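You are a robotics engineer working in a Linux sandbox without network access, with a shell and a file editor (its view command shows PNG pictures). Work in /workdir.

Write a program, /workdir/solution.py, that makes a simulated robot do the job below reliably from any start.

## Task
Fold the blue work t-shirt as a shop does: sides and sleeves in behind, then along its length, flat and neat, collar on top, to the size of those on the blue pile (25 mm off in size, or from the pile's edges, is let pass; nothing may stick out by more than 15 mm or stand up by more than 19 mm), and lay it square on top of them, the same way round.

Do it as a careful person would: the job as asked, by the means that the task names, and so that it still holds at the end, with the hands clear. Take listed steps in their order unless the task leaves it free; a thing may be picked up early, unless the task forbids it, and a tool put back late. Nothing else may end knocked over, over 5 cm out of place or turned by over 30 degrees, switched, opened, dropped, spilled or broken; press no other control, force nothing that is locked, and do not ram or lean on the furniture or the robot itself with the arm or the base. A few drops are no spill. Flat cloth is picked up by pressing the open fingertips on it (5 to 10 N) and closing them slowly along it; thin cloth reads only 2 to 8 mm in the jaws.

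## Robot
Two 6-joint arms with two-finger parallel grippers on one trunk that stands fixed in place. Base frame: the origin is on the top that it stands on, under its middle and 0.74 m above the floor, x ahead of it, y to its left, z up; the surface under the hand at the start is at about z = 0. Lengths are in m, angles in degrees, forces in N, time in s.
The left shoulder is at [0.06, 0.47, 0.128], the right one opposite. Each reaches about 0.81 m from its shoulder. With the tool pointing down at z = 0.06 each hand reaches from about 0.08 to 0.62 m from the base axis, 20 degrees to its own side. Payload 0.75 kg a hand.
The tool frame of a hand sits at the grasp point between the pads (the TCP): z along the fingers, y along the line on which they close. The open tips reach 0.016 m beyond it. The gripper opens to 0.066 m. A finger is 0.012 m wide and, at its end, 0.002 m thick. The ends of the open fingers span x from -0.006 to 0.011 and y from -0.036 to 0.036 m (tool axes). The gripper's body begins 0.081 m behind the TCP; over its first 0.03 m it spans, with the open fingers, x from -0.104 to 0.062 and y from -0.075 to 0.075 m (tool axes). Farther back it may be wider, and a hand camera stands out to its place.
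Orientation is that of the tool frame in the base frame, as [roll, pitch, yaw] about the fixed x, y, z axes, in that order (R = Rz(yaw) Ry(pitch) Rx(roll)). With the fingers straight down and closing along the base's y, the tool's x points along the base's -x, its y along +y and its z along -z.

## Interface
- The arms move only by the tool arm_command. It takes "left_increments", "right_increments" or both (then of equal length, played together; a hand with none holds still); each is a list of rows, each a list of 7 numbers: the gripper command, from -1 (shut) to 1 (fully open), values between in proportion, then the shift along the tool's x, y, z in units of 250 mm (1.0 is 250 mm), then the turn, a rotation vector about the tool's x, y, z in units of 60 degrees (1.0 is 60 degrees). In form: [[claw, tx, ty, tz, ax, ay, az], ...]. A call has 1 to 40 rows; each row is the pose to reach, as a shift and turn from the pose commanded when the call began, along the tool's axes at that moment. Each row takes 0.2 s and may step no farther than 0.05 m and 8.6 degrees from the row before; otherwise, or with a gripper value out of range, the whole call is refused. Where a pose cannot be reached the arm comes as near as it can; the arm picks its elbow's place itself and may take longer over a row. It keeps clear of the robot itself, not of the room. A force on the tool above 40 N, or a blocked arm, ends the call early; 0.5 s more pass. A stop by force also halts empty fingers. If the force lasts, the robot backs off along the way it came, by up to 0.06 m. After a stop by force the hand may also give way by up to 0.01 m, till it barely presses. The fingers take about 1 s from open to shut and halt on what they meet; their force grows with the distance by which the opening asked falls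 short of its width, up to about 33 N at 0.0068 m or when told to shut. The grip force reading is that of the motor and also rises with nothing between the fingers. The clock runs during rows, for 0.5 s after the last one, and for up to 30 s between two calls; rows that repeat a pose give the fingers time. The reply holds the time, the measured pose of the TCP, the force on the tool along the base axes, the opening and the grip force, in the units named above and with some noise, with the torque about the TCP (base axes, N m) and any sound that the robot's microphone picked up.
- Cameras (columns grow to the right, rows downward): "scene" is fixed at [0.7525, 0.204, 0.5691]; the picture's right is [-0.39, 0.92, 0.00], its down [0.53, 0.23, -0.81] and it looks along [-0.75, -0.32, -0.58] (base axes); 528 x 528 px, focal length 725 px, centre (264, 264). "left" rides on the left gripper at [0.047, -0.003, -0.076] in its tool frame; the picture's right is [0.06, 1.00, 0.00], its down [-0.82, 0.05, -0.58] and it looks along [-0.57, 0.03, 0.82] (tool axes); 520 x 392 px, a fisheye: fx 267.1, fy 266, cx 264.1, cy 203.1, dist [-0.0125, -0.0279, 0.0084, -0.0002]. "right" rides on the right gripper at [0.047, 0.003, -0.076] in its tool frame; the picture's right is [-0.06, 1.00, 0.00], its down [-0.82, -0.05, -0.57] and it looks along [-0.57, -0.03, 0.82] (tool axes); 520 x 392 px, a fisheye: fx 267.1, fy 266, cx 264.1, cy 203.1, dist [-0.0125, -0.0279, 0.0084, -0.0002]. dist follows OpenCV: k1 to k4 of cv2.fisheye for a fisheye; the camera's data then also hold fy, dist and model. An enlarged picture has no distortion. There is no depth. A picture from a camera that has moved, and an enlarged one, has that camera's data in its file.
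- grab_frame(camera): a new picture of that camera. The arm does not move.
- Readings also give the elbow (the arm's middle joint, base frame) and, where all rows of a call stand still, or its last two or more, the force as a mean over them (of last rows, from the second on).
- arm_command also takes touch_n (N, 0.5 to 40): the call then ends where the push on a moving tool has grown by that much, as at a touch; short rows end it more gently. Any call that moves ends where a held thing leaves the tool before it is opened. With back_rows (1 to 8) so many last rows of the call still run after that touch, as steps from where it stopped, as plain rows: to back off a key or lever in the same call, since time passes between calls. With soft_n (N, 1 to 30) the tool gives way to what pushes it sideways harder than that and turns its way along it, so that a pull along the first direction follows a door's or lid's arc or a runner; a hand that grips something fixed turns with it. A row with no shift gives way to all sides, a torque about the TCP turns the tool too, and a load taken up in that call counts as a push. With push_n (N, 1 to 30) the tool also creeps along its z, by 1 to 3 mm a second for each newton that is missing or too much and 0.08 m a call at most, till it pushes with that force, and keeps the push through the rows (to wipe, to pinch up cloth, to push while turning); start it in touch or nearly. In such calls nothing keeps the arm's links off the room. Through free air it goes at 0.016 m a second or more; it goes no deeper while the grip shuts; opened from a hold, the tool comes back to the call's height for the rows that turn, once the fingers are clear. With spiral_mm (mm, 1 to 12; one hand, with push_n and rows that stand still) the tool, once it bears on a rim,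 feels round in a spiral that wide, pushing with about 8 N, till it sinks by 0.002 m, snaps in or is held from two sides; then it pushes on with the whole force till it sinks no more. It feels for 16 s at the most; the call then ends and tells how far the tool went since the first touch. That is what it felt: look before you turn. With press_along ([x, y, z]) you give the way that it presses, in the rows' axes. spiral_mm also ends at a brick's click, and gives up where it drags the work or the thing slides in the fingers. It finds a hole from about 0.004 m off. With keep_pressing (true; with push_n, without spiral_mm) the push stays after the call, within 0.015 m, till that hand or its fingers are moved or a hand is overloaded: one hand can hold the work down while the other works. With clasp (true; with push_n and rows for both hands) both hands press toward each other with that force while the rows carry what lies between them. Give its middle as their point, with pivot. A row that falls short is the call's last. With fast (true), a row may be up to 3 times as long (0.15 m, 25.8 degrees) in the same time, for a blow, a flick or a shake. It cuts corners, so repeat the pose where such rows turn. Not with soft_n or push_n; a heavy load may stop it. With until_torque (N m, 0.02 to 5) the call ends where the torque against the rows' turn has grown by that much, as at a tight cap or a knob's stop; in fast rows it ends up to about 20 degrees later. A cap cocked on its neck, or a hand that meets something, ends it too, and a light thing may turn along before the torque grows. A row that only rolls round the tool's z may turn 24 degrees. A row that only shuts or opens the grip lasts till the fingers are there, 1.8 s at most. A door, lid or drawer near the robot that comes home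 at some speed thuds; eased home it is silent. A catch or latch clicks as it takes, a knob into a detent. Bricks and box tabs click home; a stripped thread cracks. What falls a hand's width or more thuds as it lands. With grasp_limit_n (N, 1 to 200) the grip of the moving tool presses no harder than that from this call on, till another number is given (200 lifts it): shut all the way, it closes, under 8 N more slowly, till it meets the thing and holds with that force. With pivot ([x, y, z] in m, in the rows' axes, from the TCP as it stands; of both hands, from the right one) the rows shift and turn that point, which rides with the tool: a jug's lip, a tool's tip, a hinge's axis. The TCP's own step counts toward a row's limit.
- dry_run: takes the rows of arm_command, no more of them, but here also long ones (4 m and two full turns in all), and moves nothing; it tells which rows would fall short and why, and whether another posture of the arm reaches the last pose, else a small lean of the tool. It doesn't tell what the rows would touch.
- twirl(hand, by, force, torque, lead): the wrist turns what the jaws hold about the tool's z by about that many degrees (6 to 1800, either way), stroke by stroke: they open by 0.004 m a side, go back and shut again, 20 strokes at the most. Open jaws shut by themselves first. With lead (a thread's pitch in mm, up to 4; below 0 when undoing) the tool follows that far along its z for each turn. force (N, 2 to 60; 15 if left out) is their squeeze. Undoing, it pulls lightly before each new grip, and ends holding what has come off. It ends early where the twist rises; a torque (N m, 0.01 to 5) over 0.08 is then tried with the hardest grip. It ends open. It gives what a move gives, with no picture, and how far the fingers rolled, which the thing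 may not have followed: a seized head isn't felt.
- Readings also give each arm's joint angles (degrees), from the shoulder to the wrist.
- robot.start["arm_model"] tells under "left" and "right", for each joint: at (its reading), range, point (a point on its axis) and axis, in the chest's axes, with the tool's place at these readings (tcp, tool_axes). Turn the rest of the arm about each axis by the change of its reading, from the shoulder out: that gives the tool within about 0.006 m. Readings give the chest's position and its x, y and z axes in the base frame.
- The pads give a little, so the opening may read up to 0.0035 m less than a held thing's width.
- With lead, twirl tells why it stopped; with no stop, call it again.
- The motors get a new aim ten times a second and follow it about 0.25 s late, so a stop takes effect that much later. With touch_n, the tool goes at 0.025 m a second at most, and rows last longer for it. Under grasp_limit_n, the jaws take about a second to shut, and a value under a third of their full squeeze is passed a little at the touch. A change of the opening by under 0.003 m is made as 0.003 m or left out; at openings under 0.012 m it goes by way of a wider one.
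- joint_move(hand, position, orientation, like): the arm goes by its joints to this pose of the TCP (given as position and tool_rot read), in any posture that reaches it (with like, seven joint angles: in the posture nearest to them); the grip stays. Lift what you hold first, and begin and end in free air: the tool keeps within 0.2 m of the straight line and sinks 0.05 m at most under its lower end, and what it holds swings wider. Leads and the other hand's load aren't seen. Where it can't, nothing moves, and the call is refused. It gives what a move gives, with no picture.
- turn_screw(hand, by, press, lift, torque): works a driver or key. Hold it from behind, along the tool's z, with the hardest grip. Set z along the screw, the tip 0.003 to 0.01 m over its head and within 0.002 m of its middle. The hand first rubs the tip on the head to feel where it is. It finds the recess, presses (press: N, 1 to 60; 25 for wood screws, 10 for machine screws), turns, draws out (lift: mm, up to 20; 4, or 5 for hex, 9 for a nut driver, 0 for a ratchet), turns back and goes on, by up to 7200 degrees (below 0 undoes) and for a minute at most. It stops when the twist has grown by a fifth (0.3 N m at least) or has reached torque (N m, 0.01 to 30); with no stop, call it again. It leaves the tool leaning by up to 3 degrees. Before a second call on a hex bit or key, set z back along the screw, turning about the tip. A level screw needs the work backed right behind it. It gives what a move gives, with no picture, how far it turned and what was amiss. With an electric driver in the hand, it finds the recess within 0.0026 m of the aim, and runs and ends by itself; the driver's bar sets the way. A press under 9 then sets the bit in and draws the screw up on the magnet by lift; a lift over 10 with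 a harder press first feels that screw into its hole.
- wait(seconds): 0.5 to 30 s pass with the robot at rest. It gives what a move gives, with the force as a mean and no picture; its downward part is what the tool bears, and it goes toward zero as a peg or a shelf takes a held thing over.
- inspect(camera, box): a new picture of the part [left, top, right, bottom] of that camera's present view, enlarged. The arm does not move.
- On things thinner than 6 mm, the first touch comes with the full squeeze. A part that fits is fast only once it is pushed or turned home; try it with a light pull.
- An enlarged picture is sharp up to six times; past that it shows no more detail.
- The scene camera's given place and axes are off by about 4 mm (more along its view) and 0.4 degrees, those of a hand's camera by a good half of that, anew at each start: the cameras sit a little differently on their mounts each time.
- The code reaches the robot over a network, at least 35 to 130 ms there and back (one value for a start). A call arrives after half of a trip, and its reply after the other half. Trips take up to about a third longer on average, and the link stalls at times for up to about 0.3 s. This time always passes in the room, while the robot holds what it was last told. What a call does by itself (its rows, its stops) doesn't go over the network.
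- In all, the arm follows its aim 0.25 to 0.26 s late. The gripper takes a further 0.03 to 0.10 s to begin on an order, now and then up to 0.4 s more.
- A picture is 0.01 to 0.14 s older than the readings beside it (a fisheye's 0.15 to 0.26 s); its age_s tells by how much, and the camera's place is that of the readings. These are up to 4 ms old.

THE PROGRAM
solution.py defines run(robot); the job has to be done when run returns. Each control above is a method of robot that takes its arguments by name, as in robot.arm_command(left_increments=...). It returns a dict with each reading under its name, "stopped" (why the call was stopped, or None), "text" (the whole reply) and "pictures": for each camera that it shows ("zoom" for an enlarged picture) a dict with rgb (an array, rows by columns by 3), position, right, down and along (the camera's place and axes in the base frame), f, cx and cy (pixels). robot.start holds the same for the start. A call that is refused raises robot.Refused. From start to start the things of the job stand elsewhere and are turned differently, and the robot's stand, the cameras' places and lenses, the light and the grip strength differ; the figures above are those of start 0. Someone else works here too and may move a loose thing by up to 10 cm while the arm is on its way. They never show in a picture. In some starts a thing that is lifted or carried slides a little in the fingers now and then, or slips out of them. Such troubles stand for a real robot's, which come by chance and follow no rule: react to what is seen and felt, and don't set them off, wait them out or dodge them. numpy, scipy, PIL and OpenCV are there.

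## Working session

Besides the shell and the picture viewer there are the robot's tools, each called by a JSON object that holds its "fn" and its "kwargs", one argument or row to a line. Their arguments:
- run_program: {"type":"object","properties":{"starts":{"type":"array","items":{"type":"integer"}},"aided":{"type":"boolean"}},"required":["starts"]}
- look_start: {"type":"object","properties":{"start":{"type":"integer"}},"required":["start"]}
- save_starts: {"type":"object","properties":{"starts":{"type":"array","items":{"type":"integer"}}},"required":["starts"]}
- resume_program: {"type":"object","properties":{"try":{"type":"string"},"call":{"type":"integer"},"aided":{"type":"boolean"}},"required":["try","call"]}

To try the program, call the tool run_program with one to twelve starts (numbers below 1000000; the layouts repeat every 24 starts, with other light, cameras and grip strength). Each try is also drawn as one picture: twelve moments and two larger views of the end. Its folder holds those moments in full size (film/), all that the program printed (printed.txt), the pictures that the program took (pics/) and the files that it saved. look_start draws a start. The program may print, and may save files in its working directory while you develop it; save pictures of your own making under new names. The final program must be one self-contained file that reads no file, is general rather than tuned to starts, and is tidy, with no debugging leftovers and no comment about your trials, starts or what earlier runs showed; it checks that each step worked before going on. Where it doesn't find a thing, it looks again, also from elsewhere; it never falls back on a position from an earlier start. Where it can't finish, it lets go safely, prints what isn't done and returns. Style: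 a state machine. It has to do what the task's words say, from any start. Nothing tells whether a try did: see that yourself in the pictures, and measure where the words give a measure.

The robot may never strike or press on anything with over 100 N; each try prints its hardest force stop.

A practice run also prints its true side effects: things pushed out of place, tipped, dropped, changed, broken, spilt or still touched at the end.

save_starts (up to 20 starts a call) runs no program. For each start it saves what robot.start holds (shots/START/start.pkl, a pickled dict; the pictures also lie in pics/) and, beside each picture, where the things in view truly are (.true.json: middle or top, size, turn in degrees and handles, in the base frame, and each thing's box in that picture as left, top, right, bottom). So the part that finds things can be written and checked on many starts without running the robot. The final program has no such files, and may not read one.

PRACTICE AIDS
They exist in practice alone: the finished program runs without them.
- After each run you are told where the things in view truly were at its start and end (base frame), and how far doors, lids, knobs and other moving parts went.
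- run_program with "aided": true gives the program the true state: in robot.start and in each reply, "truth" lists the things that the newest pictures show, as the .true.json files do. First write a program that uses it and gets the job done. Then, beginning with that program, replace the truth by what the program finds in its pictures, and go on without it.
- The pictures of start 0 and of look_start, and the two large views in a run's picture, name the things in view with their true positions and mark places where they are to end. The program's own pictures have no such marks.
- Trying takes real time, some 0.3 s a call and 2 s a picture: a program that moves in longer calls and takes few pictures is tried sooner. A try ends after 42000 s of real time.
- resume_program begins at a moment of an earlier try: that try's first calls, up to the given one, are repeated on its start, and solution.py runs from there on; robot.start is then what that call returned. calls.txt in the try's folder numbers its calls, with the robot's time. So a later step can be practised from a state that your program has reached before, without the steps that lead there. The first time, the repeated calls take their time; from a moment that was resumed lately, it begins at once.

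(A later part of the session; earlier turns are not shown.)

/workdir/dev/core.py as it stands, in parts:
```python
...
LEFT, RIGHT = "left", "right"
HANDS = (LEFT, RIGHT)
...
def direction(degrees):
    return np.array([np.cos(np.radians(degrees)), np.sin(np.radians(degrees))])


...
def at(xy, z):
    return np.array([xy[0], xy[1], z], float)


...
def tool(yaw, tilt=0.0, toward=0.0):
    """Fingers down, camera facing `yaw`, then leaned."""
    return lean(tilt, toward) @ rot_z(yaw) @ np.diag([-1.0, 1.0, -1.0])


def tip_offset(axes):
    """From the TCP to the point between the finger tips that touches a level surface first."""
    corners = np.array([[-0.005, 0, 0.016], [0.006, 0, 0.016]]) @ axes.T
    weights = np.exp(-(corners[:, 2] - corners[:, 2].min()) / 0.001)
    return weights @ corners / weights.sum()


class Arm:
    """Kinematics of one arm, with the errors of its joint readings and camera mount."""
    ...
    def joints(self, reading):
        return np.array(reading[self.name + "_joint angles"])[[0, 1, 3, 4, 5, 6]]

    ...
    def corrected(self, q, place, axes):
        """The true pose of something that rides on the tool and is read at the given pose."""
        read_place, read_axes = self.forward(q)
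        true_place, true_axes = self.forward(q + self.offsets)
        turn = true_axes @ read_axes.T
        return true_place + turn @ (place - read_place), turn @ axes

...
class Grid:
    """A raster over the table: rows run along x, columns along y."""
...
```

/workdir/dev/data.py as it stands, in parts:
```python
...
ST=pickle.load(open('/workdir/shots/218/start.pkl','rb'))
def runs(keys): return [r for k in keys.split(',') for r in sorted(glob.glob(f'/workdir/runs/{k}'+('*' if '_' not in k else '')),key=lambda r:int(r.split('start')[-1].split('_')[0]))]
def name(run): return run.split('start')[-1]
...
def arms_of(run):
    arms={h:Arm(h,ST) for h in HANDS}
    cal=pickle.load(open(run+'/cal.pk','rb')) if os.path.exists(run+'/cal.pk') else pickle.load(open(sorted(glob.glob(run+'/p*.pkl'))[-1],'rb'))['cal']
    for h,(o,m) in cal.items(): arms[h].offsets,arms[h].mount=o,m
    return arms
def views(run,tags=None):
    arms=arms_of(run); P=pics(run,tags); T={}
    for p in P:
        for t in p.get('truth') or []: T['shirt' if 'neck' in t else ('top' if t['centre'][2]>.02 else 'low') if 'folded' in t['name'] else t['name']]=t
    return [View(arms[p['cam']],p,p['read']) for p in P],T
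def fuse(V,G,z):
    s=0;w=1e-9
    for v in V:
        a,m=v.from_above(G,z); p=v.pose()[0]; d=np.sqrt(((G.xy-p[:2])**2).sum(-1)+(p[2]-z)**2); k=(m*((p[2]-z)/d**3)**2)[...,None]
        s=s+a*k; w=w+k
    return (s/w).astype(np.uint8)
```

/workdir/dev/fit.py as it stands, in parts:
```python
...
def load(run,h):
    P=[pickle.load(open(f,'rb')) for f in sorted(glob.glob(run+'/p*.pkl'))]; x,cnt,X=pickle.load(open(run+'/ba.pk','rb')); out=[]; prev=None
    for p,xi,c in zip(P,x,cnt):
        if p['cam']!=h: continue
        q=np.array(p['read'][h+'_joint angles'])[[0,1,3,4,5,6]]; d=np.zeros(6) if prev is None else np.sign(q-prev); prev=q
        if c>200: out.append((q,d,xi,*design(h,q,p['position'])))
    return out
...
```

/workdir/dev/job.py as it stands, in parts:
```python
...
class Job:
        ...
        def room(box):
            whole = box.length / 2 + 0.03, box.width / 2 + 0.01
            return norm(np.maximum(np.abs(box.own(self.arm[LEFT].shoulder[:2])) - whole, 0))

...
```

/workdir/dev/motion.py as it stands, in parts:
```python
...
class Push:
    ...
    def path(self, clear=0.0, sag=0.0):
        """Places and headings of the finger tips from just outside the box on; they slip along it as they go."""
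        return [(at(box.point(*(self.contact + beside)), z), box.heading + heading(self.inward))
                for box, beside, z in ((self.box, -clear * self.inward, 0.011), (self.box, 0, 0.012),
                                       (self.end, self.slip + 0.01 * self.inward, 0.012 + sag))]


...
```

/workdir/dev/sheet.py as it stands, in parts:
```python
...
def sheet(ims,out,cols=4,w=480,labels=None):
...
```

View /workdir/viz/a.png

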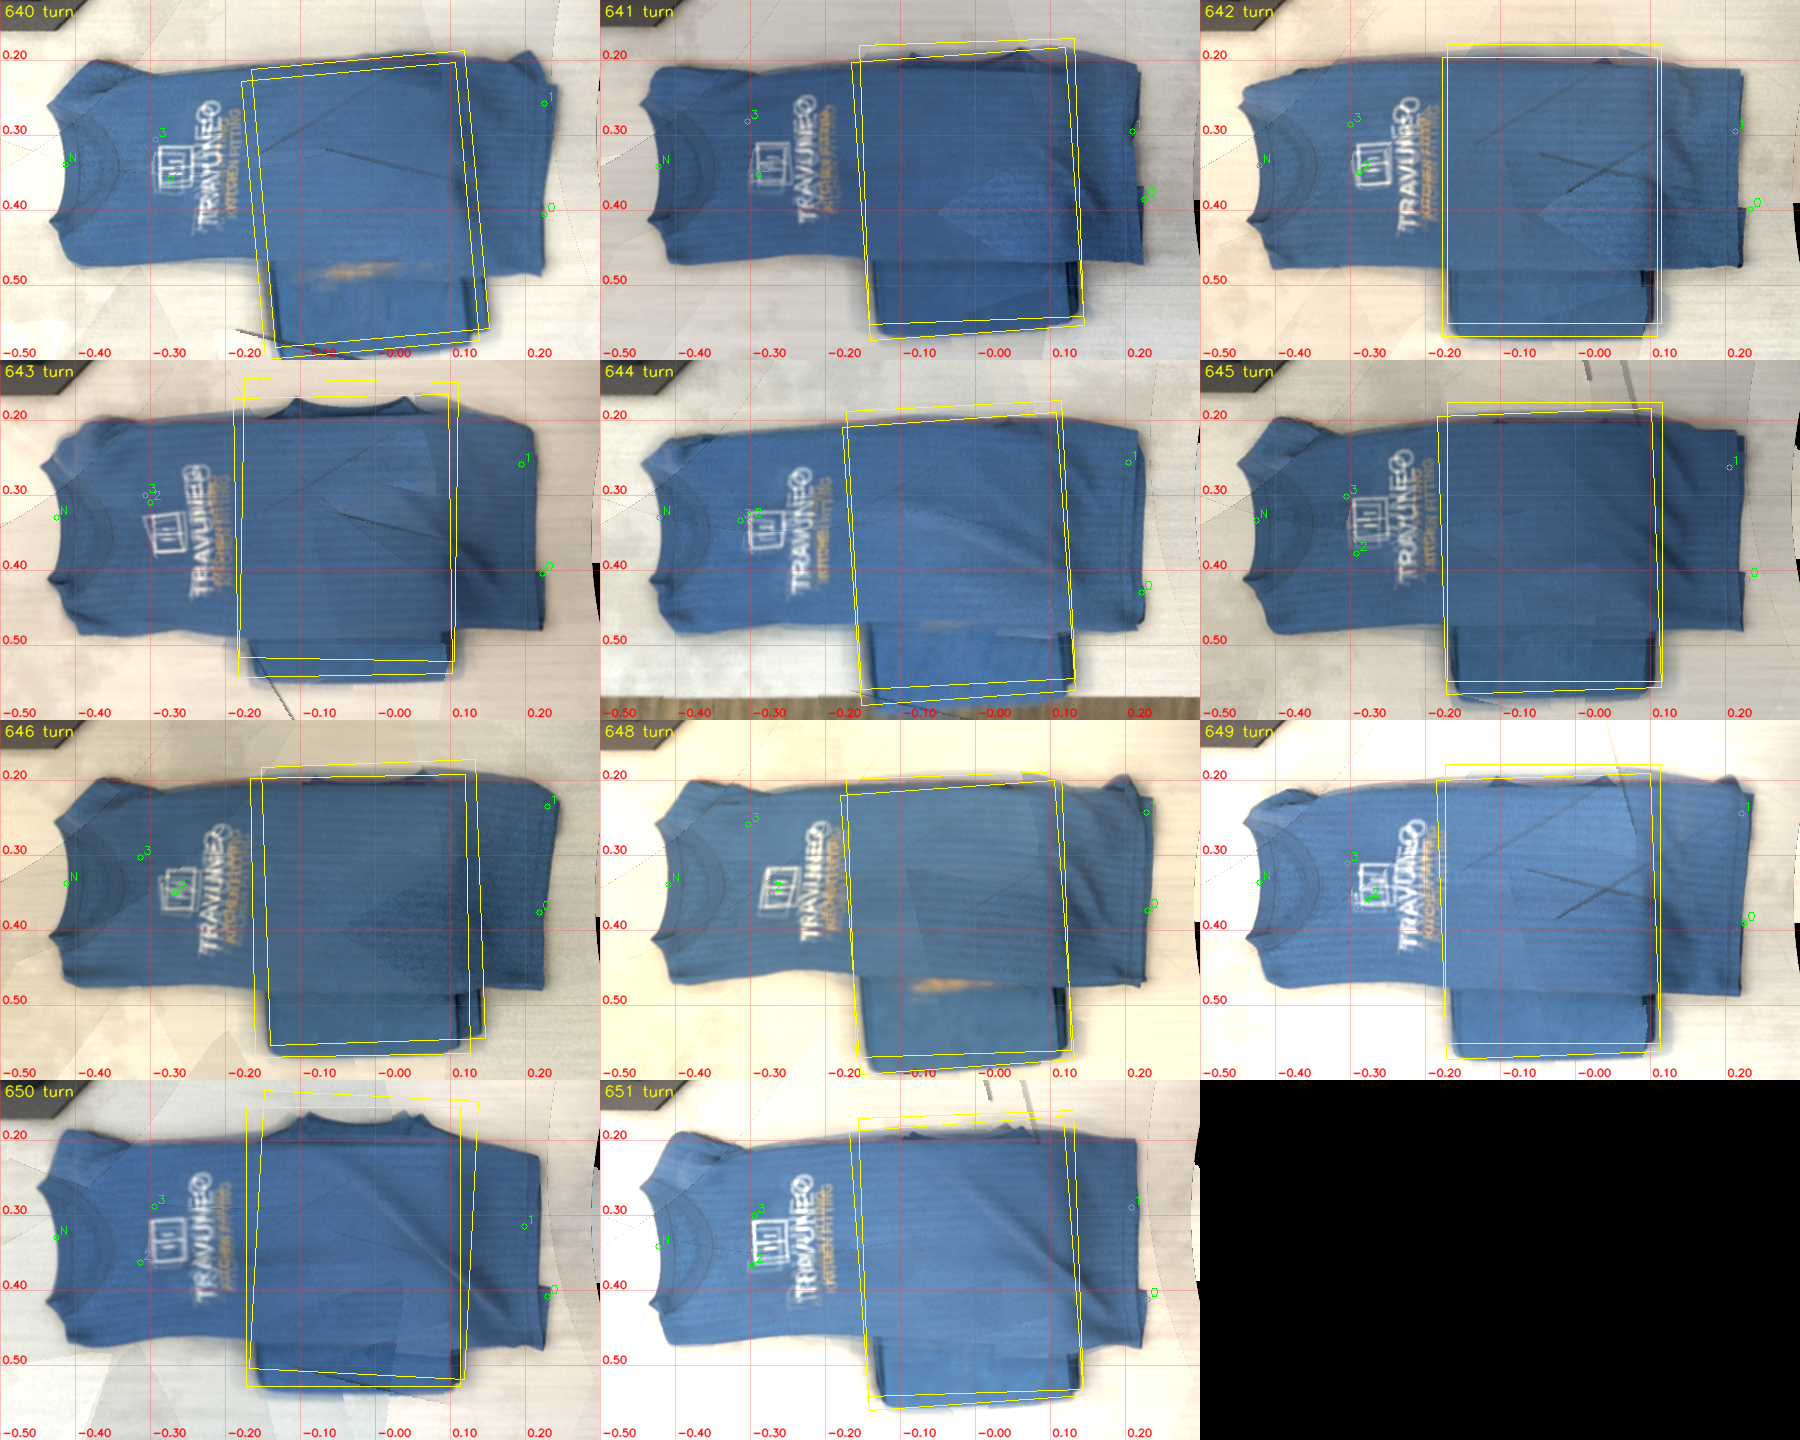

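View /workdir/viz/s.png

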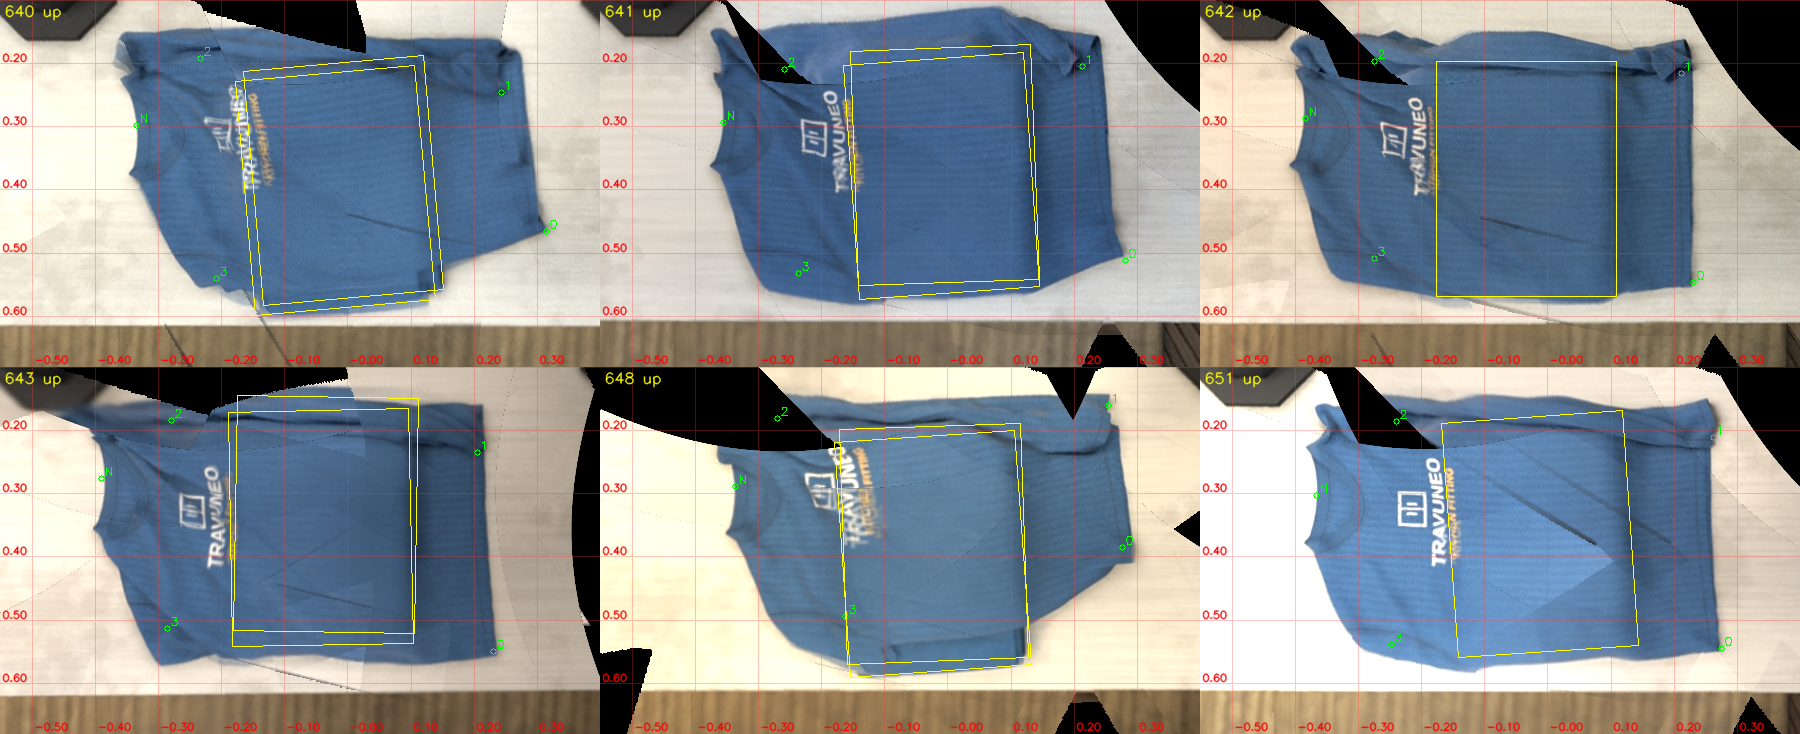

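```bash
cd /workdir && ls runs/024_start41 | sed 's/^p[0-9]*_//' | sort | uniq -c | head -40; grep -n -A32 'def fold_sides' dev/old024/job.py; cat dev/fz.py dev/prof.py dev/fake2.py; python dev/fz.py 024_start29,024_start31,024_start38,024_start41,024_start46,024_start74 turn 3 600 .12 .6 -.5 .4 .005
```

```text
      1 calls.txt
      5 fetchpile_left.pkl
      1 fetchpile_scene.pkl
      1 film.png
      1 foldandlay_scene.pkl
      3 hang2_left.pkl
      3 hang2_right.pkl
      1 hang2_scene.pkl
      1 hang3_scene.pkl
      1 hist.pkl
      1 log.txt
      3 plan_left.pkl
      1 printed.txt
     10 push_right.pkl
      2 push_scene.pkl
      1 s000_survey.pk
      1 s030_pile.pk
      1 s030_slide_heap.pk
      1 s051_spread.pk
      1 s056_up.pk
      1 s089_fetch_pile.pk
      1 s100_push.pk
      1 s104_plan.pk
      1 s111_push.pk
      1 s132_fold_sides.pk
      1 s132_side.pk
      1 s150_fold_sides.pk
      1 s150_side.pk
      1 s155_hang2.pk
      1 s175_fold_and_lay.pk
      1 s175_strip.pk
      1 s182_hang3.pk
      6 side_right.pkl
      8 slideheap_right.pkl
      1 solution.py
      1 spread_scene.pkl
     10 survey_left.pkl
     10 survey_right.pkl
      3 up_left.pkl
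     11 up_right.pkl
163:    def fold_sides(self):
164-        """Hangs the shirt along the far side's fold, then lays it back and forth so the near side goes under."""
165-        width = self.pile.width + 0.006
166-        shoulder, hem = self.flat.fold_line(width)
167-        down = unit(hem - shoulder)
168-        shoulder, hem, yaw = shoulder + 0.015 * down, hem - 0.015 * down, heading(down)
169-        note(self, "side", shoulder, hem)
170-        if not self.hands.pinch({LEFT: (hem, self.arm[LEFT].reaching(at(hem, 0), yaw - 180, yaw - 180, spare=26)[1]),
171-                                 RIGHT: (shoulder, tool(yaw))}, opening=0.045):
172-            self.find_flat(around(self.flat.outline.points, 0.03))
173-            return self.fold_sides
174-        span = norm((self.hands.tip(LEFT) - self.hands.tip(RIGHT))[:2]) + 0.022
175-        hem_y, near = 0.225, 0.18
176-
177-        def stop(x, z, left_x=0.0, left_z=0.0, y=hem_y, slack=0.0):
178-            return {LEFT: self.arm[LEFT].reaching((x + left_x, y, z + left_z), -90),
179-                    RIGHT: self.arm[RIGHT].reaching((x, y - span + slack, z), 90)}
180-
181-        self.hands.carry(stop(0.46, 0.11, y=hem[1] + 0.01, slack=0.02), stop(0.38, 0.35, y=hem[1] + 0.03, slack=0.01),
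182-                         stop(0.37, 0.52, y=hem[1] + 0.08), stop(0.37, 0.51), rest=2)
183-        note(self, "hang2")
184-        self.hands.carry(stop(0.37, 0.475, 0, 0.02), stop(near, width + 0.02, 0.01, 0.015), step=0.03, rest=2)
185-        self.hands.carry(stop(near + 0.155, 0.165, 0, 0.025), stop(near + 0.3, 0.012, -0.01, 0.04), step=0.03, rest=2)
186-        self.hands.carry(stop(near + 0.3, 0.012, -0.01, 0.04, hem_y - 0.01, 0.02))
187-        self.hands.grip(dict.fromkeys(HANDS, 0.03))
188-        self.hands.move(stop(near + 0.31, 0.12, -0.01, 0.04), stop(near + 0.25, 0.25))
189-        self.find_strip(area((0.15, 0.55), (hem_y - span - 0.08, self.pile.corners()[:, 1].max() + 0.04)))
190-        return self.fold_and_lay
191-
192-    def fold_and_lay(self):
193-        """Hangs the strip along the fold across it, and lays it on the pile from the collar on."""
194-        length, half = self.pile.length + 0.015, self.strip.width / 2 - 0.055
195-        along, across = length - self.strip.length / 2, self.strip.heading + 90
"""python dev/fz.py runs tags cols w x0 x1 y0 y1 z : fused hand-camera orthos"""
import sys; sys.path.insert(0,'/workdir/dev')
from data import *
a=sys.argv[1:]; r=[float(x) for x in a[4:]]; w=int(a[3]); res=(r[3]-r[2])/w; ims=[];L=[]
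for run in runs(a[0]):
    for tag in a[1].split(','):
        V,T=views(run,tag)
        if V: ims.append(cam.grid(np.clip(fuse(V,Grid(r[:2],r[2:4],res),r[4])*1.25,0,255).astype(np.uint8),r[:2],r[2:4],res,list(T.values()))); L.append(name(run)+' '+tag)
sheet(ims,'/workdir/viz/s.png',int(a[2]),w,L)
"""python dev/prof.py runs : half widths about the neck line, strip vs final (right|left)"""
import sys,re; sys.path.insert(0,'/workdir/dev')
from res import *
def cuts(P,S,c=0): 
    out=[]
    for a in S:
        k=abs(P[:,0]-a)<.004; out.append((c-P[k,1].min(),P[k,1].max()-c) if k.any() else (np.nan,np.nan))
    return np.array(out)*1e3
for run in runs(sys.argv[1]):
    V,T=views(run,'turn'); L=open(run+'/log.txt').read()
    if not V: continue
    s=truth_at(run,'foldandlay')['shirt'] if 0 else T['shirt']; o=largest_cloth(Chart(V,.006)); N=np.array(s['neck'][:2]); P=np.c_[o.cells[:,1]-N[1],N[0]-o.cells[:,0]]
    a=cuts(P,(.04,.08,.13,.2,.6)); oc=np.array(s['own_corners']); hs=(oc[0,0]-oc[1,0])*1e3
    line=f"{name(run)} {' '.join(re.findall('variant (.*)',L)):36s} strip "+' '.join('%3d|%3d'%tuple(x) for x in a)+' w '+' '.join('%3d'%x for x in a.sum(1))
    V,T=views(run,'patted,sweep')
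    if V and 'top' in T:
        B=Box(T['top']['centre'][:2],T['top']['yaw']-90,.372,.286); s=T['shirt']; N=B.own(np.array(s['neck'][:2])); P=B.own(largest_cloth(Chart(V,.045)).cells)-N
        b=cuts(P,(.04,.08,.13,.2,.31)); oc=B.own(np.array(s['own_corners'])[:,:2])
        line+=' final '+' '.join('%3.0f'%x for x in b.sum(1))+' d '+' '.join('%3.0f|%3.0f'%tuple(x) for x in (b-a)[:2])+' hem %+d top %d'%(((oc[1,1]-oc[0,1])*1e3-hs)/2,s['top_z']*1e3)
    print(line)
"""kinematic dry run with synthetic charts: python dev/fake2.py layouts"""
import sys,os,pickle,importlib.util,cv2,collections; sys.path.insert(0,'/workdir/dev')
import numpy as np
from fake import Fake
from kin import *
W=pickle.load(open('/workdir/dev/worlds.pk','rb'))
def go(n):
    d=f'/tmp/fake_start{n}'; os.system(f'rm -rf {d}; mkdir {d}'); os.chdir(d)
    sp=importlib.util.spec_from_file_location('sol','/workdir/solution.py'); m=importlib.util.module_from_spec(sp); sp.loader.exec_module(m)
    w={'pile':m.Box(**W[n][0]),'shirt':W[n][1],'tag':''}; end=W[n][2]; Real=m.Chart; rng=np.random.default_rng(n+int(os.environ.get('SEED',0)))
    class Chart(Real):
        def __init__(s,views,z,grid=Real.GRID):
            s.grid=G=grid; M=np.zeros(G.xy.shape[:2],np.uint8); B=w['pile']; L,H=B.length/2,B.width/2
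            pile=np.array([B.point(*p) for p in((L,H),(L,-H),(-L+.03,-H),(-L,-.075),(-L+.015,0),(-L,.075),(-L+.03,H))])
            for P in(pile,w['shirt']):
                if P is not None: cv2.fillPoly(M,[np.rint((np.array(P)-G.origin)/G.cell)[:,::-1].astype(np.int32)],1)
            s.share=M*1.; s.seen=M<9; s.dark=G.xy[...,1]<end
    m.Chart=Chart; m.Calibration.solve=lambda s:999; m.Hands.look=lambda s,h:w.__setitem__('looks',w.get('looks',0)+1)
    note=m.note; times=[]
    def hook(job,tag,*a):
        if tag=='hover': return
        w['tag']=tag; y=w['pile'].centre[1]; times.append(f"{tag}:{f.r['time_s']:.0f}")
        if tag=='slide_heap': w['shirt']=w['shirt']+(lambda s:s)(m.unit(job.arm['left'].shoulder[:2]-job.corner)*(job.arm['left'].radius(job.corner)-.68))*np.clip((w['shirt'][:,1:]-job.shoulder[1])/.2,.25,1)
        if tag=='rested': w['shirt']=None
        if tag=='up': w['shirt']=np.array([(.57,0),(.55,-.56),(.36,-.65),(.29,-.625),(.18,-.62),(.17,0)])+[0,y+.28]
        if tag=='plan': w['pile']=w['pile'].moved(a[0]+rng.normal(0,.008,2),a[1]+rng.normal(0,3))
        if tag=='hang2': w['shirt']=np.array([(.48,.26),(.48,-.38),(.41,-.415),(.34,-.40),(.27,-.415),(.20,-.38),(.20,.26)])+[0,y]
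        if tag=='hang3': w['shirt']=None
        note(job,tag,*a)
    m.note=hook
    f=Fake(218); out=[]; import builtins,fake
    fake.print=lambda *a:out.append(w['tag']+' '+' '.join(map(str,a)))
    cmd=f.arm_command; arm=m.Arm('left',f.start)
    def command(**k):
        r=dict(cmd(**k),text=''); q=arm.joints(r); e=arm.shoulder+(m.rot_z(-q[0])@m.rot_y(q[1]+arm.CRANK))[:,2]*arm.UPPER
        if e[1]>end+1.44-.1: out.append(f"{w['tag']} elbow {e.round(2)} wall {end+1.44:.2f}")
        return r
    f.arm_command=command
    m.run(f); print('==',n,'time',f.r['time_s'],'calls',f.n,'looks',w['looks'],'pushes',open('log.txt').read().count('## plan'))
    if os.environ.get('T'): print(*times)
    for o in out[:int(os.environ.get('N',6))]: print('   ',o)
for n in sys.argv[1:]: go(int(n))Traceback (most recent call last):
  File "/workdir/dev/fz.py", line 9, in <module>
    sheet(ims,'/workdir/viz/s.png',int(a[2]),w,L)
    ~~~~~^^^^^^^^^^^^^^^^^^^^^^^^^^^^^^^^^^^^^^^^
  File "/workdir/dev/sheet.py", line 15, in sheet
    cv2.imwrite(out,np.vstack(rows)[...,::-1])
                    ~~~~~~~~~^^^^^^
    return _nx.concatenate(arrs, 0, dtype=dtype, casting=casting)
           ~~~~~~~~~~~~~~~^^^^^^^^^^^^^^^^^^^^^^^^^^^^^^^^^^^^^^^
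ValueError: need at least one array to concatenate
```

View /workdir/viz/s.png

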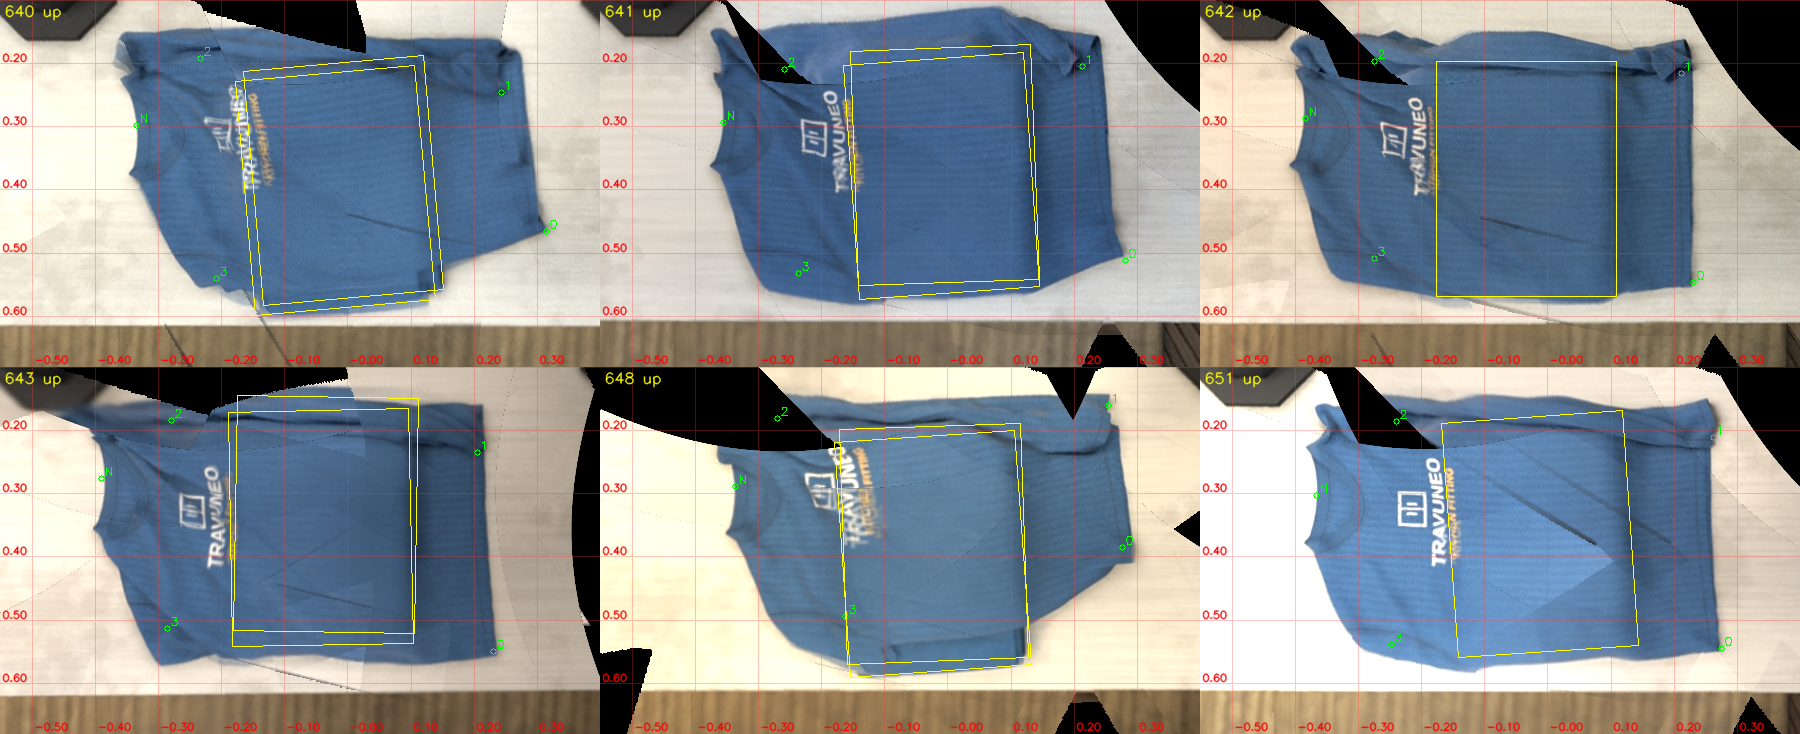

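```bash
cd /workdir && python dev/fz.py 024_start29,024_start31,024_start38,024_start41,024_start46,024_start74 hang2 3 600 .12 .6 -.5 .4 .005
```

```text
(no output)
```

View /workdir/viz/s.png

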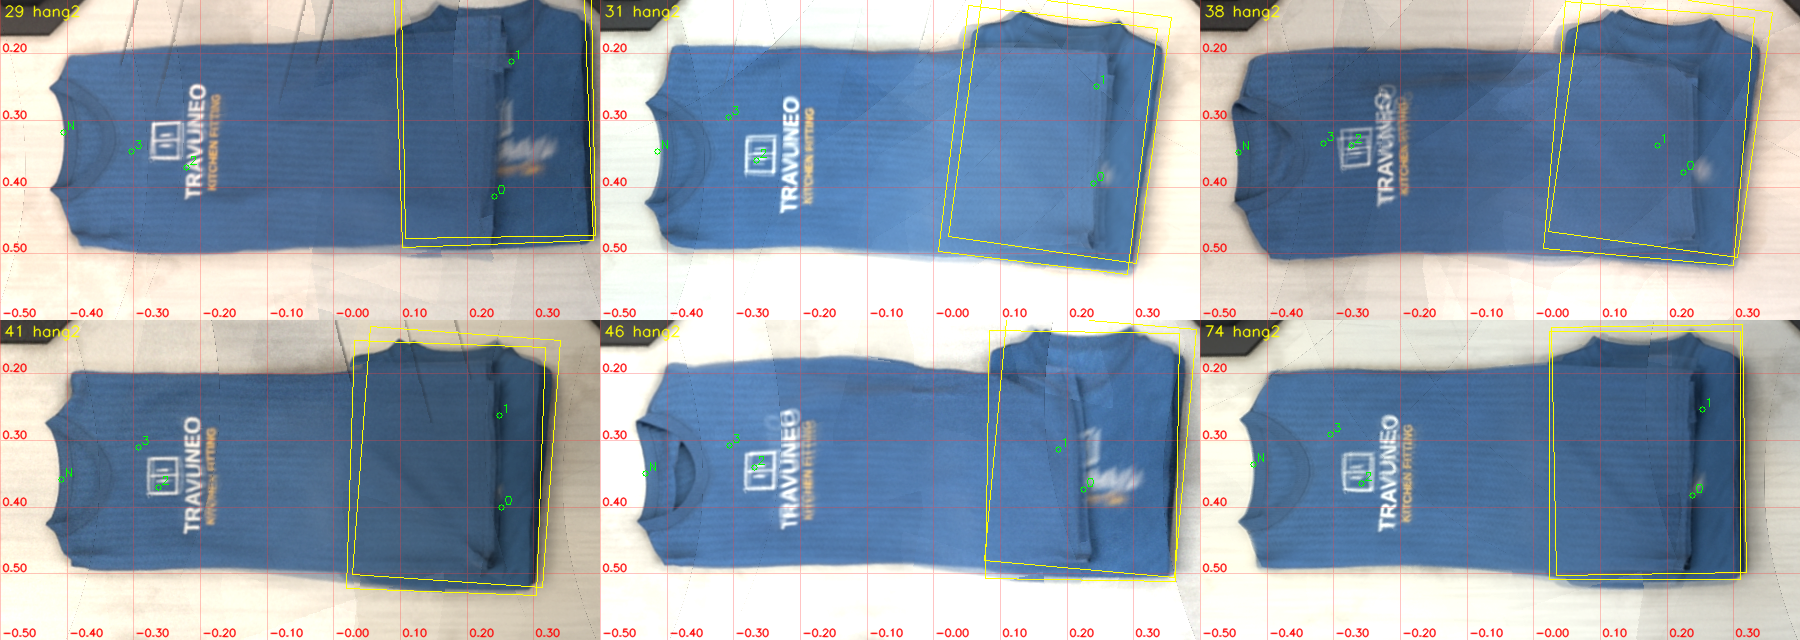

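```bash
cd /workdir && cat > /tmp/r.py <<'E'
import sys; sys.path.insert(0,'/workdir/dev')
from data import *
A={h:Arm(h,ST) for h in HANDS}
def pair(middle,half,line,z,tl,tr):
    out=''
    for hand,inward,tilt in((LEFT,line-180,tl),(RIGHT,line,tr)):
        tip=at(np.array(middle)-half*direction(inward),z); ok=[]
        for r in range(-70,71,2):
            ax=Rotation.from_rotvec(at(direction(line),0)*r,degrees=True).as_matrix()@tool(inward,tilt,inward)
            if A[hand].room(tip-tip_offset(ax),ax)>=8: ok.append((r,tip-.216*ax[:,2]))
        out+=f' {hand[0]} '+(f"{ok[0][0]}..{ok[-1][0]} best {min(ok,key=lambda o:abs(o[0]))}" if ok else 'NONE')
    return out
for y in(-.07,-.085,-.1,-.11): 
  for tr in (16,20,24): print('pinch',y,tr,pair((.345,y),.092,180,0,26,tr))
for tr in(20,26):
  for x,y,z,t in((.33,-.085,.27,85),(.31,-.03,.36,72),(.28,-.01,.40,58),(.25,0,.41,40),(.21,.01,.41,20),(.17,.02,.41,0),(.15,.05,.39,0),(.15,.09,.36,0),(.145,.135,.345,0),(.145,.135,.32,0),(.17,.135,.29,0),(.32,.135,.17,0),(.47,.135,.064,0),(.49,.135,.05,0),(.555,.135,.09,0)):
    print(tr,x,y,z,pair((x,y),.097,90+t,z,6+tr,tr))
E
python /tmp/r.py
```

```text
pinch -0.07 16  l -12..70 best (0, array([ 0.158, -0.07 ,  0.194])) r -70..0 best (0, array([ 0.497, -0.07 ,  0.208]))
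pinch -0.07 20  l -12..70 best (0, array([ 0.158, -0.07 ,  0.194])) r -70..-4 best (-4, array([ 0.511, -0.084,  0.202]))
pinch -0.07 24  l -12..70 best (0, array([ 0.158, -0.07 ,  0.194])) r -70..-8 best (-8, array([ 0.525, -0.097,  0.195]))
pinch -0.085 16  l -8..70 best (0, array([ 0.158, -0.085,  0.194])) r -70..6 best (0, array([ 0.497, -0.085,  0.208]))
pinch -0.085 20  l -8..70 best (0, array([ 0.158, -0.085,  0.194])) r -70..0 best (0, array([ 0.511, -0.085,  0.203]))
pinch -0.085 24  l -8..70 best (0, array([ 0.158, -0.085,  0.194])) r -70..-4 best (-4, array([ 0.525, -0.099,  0.197]))
pinch -0.1 16  l -2..70 best (0, array([ 0.158, -0.1  ,  0.194])) r -70..10 best (0, array([ 0.497, -0.1  ,  0.208]))
pinch -0.1 20  l -2..70 best (0, array([ 0.158, -0.1  ,  0.194])) r -70..4 best (0, array([ 0.511, -0.1  ,  0.203]))
pinch -0.1 24  l -2..70 best (0, array([ 0.158, -0.1  ,  0.194])) r -70..0 best (0, array([ 0.525, -0.1  ,  0.197]))
pinch -0.11 16  l 0..70 best (0, array([ 0.158, -0.11 ,  0.194])) r -70..12 best (0, array([ 0.497, -0.11 ,  0.208]))
pinch -0.11 20  l 0..70 best (0, array([ 0.158, -0.11 ,  0.194])) r -70..8 best (0, array([ 0.511, -0.11 ,  0.203]))
pinch -0.11 24  l 0..70 best (0, array([ 0.158, -0.11 ,  0.194])) r -70..4 best (0, array([ 0.525, -0.11 ,  0.197]))
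20 0.33 -0.085 0.27  l 16..58 best (16, array([ 0.144, -0.015,  0.457])) r -58..-30 best (-30, array([ 0.491, -0.201,  0.446]))
20 0.31 -0.03 0.36  l 10..70 best (10, array([0.138, 0.061, 0.551])) r -70..-40 best (-40, array([ 0.432, -0.207,  0.515]))
20 0.28 -0.01 0.4  l 6..70 best (6, array([0.128, 0.109, 0.593])) r -70..-36 best (-36, array([ 0.362, -0.202,  0.564]))
20 0.25 0 0.41  l -70..70 best (0, array([0.127, 0.147, 0.604])) r -70..-26 best (-26, array([ 0.292, -0.188,  0.592]))
20 0.21 0.01 0.41  l -70..70 best (0, array([0.144, 0.19 , 0.604])) r -70..-12 best (-12, array([ 0.229, -0.165,  0.609]))
20 0.17 0.02 0.41  l -70..70 best (0, array([0.17 , 0.212, 0.604])) r -70..70 best (0, array([ 0.17 , -0.151,  0.613]))
20 0.15 0.05 0.39  l -70..70 best (0, array([0.15 , 0.242, 0.584])) r -70..70 best (0, array([ 0.15 , -0.121,  0.593]))
20 0.15 0.09 0.36  l -70..70 best (0, array([0.15 , 0.282, 0.554])) r -70..70 best (0, array([ 0.15 , -0.081,  0.563]))
20 0.145 0.135 0.345  l -70..60 best (0, array([0.145, 0.327, 0.539])) r -70..70 best (-24, array([ 0.062, -0.036,  0.53 ]))
20 0.145 0.135 0.32  l -70..68 best (0, array([0.145, 0.327, 0.514])) r -70..70 best (-2, array([ 0.138, -0.036,  0.523]))
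20 0.17 0.135 0.29  l -70..70 best (0, array([0.17 , 0.327, 0.484])) r -70..70 best (0, array([ 0.17 , -0.036,  0.493]))
20 0.32 0.135 0.17  l -70..68 best (0, array([0.32 , 0.327, 0.364])) r -70..20 best (0, array([ 0.32 , -0.036,  0.373]))
20 0.47 0.135 0.064  l -28..50 best (0, array([0.47 , 0.327, 0.258])) r -70..-8 best (-8, array([ 0.442, -0.036,  0.265]))
20 0.49 0.135 0.05  l -28..46 best (0, array([0.49 , 0.327, 0.244])) r -70..-14 best (-14, array([ 0.441, -0.036,  0.247]))
20 0.555 0.135 0.09  l -36..18 best (0, array([0.555, 0.327, 0.284])) r -70..-34 best (-34, array([ 0.441, -0.036,  0.258]))
26 0.33 -0.085 0.27  l 14..62 best (14, array([ 0.123, -0.022,  0.448])) r -60..-36 best (-36, array([ 0.511, -0.215,  0.427]))
26 0.31 -0.03 0.36  l 6..66 best (6, array([0.115, 0.054, 0.542])) r -70..-44 best (-44, array([ 0.451, -0.217,  0.5  ]))
26 0.28 -0.01 0.4  l -4..70 best (0, array([0.101, 0.102, 0.583])) r -70..-36 best (-36, array([ 0.382, -0.208,  0.557]))
26 0.25 0 0.41  l -70..70 best (0, array([0.114, 0.162, 0.593])) r -70..-24 best (-24, array([ 0.313, -0.198,  0.587]))
26 0.21 0.01 0.41  l -70..70 best (0, array([0.138, 0.209, 0.593])) r -70..-6 best (-6, array([ 0.256, -0.177,  0.603]))
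26 0.17 0.02 0.41  l -70..70 best (0, array([0.17 , 0.231, 0.593])) r -70..70 best (0, array([ 0.17 , -0.172,  0.604]))
26 0.15 0.05 0.39  l -70..70 best (0, array([0.15 , 0.261, 0.573])) r -70..70 best (0, array([ 0.15 , -0.142,  0.584]))
26 0.15 0.09 0.36  l -70..70 best (0, array([0.15 , 0.301, 0.543])) r -70..70 best (0, array([ 0.15 , -0.102,  0.554]))
26 0.145 0.135 0.345  l -70..70 best (0, array([0.145, 0.346, 0.528])) r -70..70 best (0, array([ 0.145, -0.057,  0.539]))
26 0.145 0.135 0.32  l -70..70 best (0, array([0.145, 0.346, 0.503])) r -70..70 best (0, array([ 0.145, -0.057,  0.514]))
26 0.17 0.135 0.29  l -70..70 best (0, array([0.17 , 0.346, 0.473])) r -70..70 best (0, array([ 0.17 , -0.057,  0.484]))
26 0.32 0.135 0.17  l -70..70 best (0, array([0.32 , 0.346, 0.353])) r -70..36 best (0, array([ 0.32 , -0.057,  0.364]))
26 0.47 0.135 0.064  l -60..56 best (0, array([0.47 , 0.346, 0.247])) r -70..-2 best (-2, array([ 0.463, -0.057,  0.258]))
26 0.49 0.135 0.05  l -62..50 best (0, array([0.49 , 0.346, 0.233])) r -70..-6 best (-6, array([ 0.47 , -0.057,  0.243]))
26 0.555 0.135 0.09  l -70..22 best (0, array([0.555, 0.346, 0.273])) r -70..-28 best (-28, array([ 0.464, -0.057,  0.261]))
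```

```bash
cd /workdir && cat > /tmp/v.py <<'E'
import sys,re; sys.path.insert(0,'/workdir/dev')
from data import *
ims=[];LL=[]
for run in runs('034_start647,031_start623,031_start606,034_start642,034_start650,034_start643,034_start641,034_start646'):
    H=pickle.load(open(run+'/hist.pkl','rb')); arms=arms_of(run); L=open(run+'/log.txt').read()
    V,T=views(run,'slideheap' if 'slide_heap' in L else 'survey'); c=np.array(T['shirt']['own_corners'][1][:2])
    r=[r for n,t,r in H if t=='pickup' and r['left_gripper_width']<.015][0]; a=arms[LEFT]; p,A=a.corrected(a.joints(r),np.array(r['left_position']),Rotation.from_euler('xyz',r['left_tool_rot'],degrees=True).as_matrix()); t=p+tip_offset(A)
    G=Grid((c[0]-.1,c[0]+.12),(c[1]-.07,c[1]+.15),.0005); im=np.clip(fuse(V,G,.006)*1.6,0,255).astype(np.uint8)
    for s in(-1,1):
        q=(t[:2]+s*.025*A[:2,1]-G.origin)/G.cell; cv2.circle(im,(int(q[1]),int(q[0])),8,(255,0,0),2)
    q=(c-G.origin)/G.cell; cv2.circle(im,(int(q[1]),int(q[0])),4,(0,255,0),2)
    ims.append(im); LL.append(name(run)+' %.1f'%(r['left_gripper_width']*1e3))
sheet(ims,'/workdir/viz/s.png',4,440,LL)
E
python /tmp/v.py
```

```text
(no output)
```

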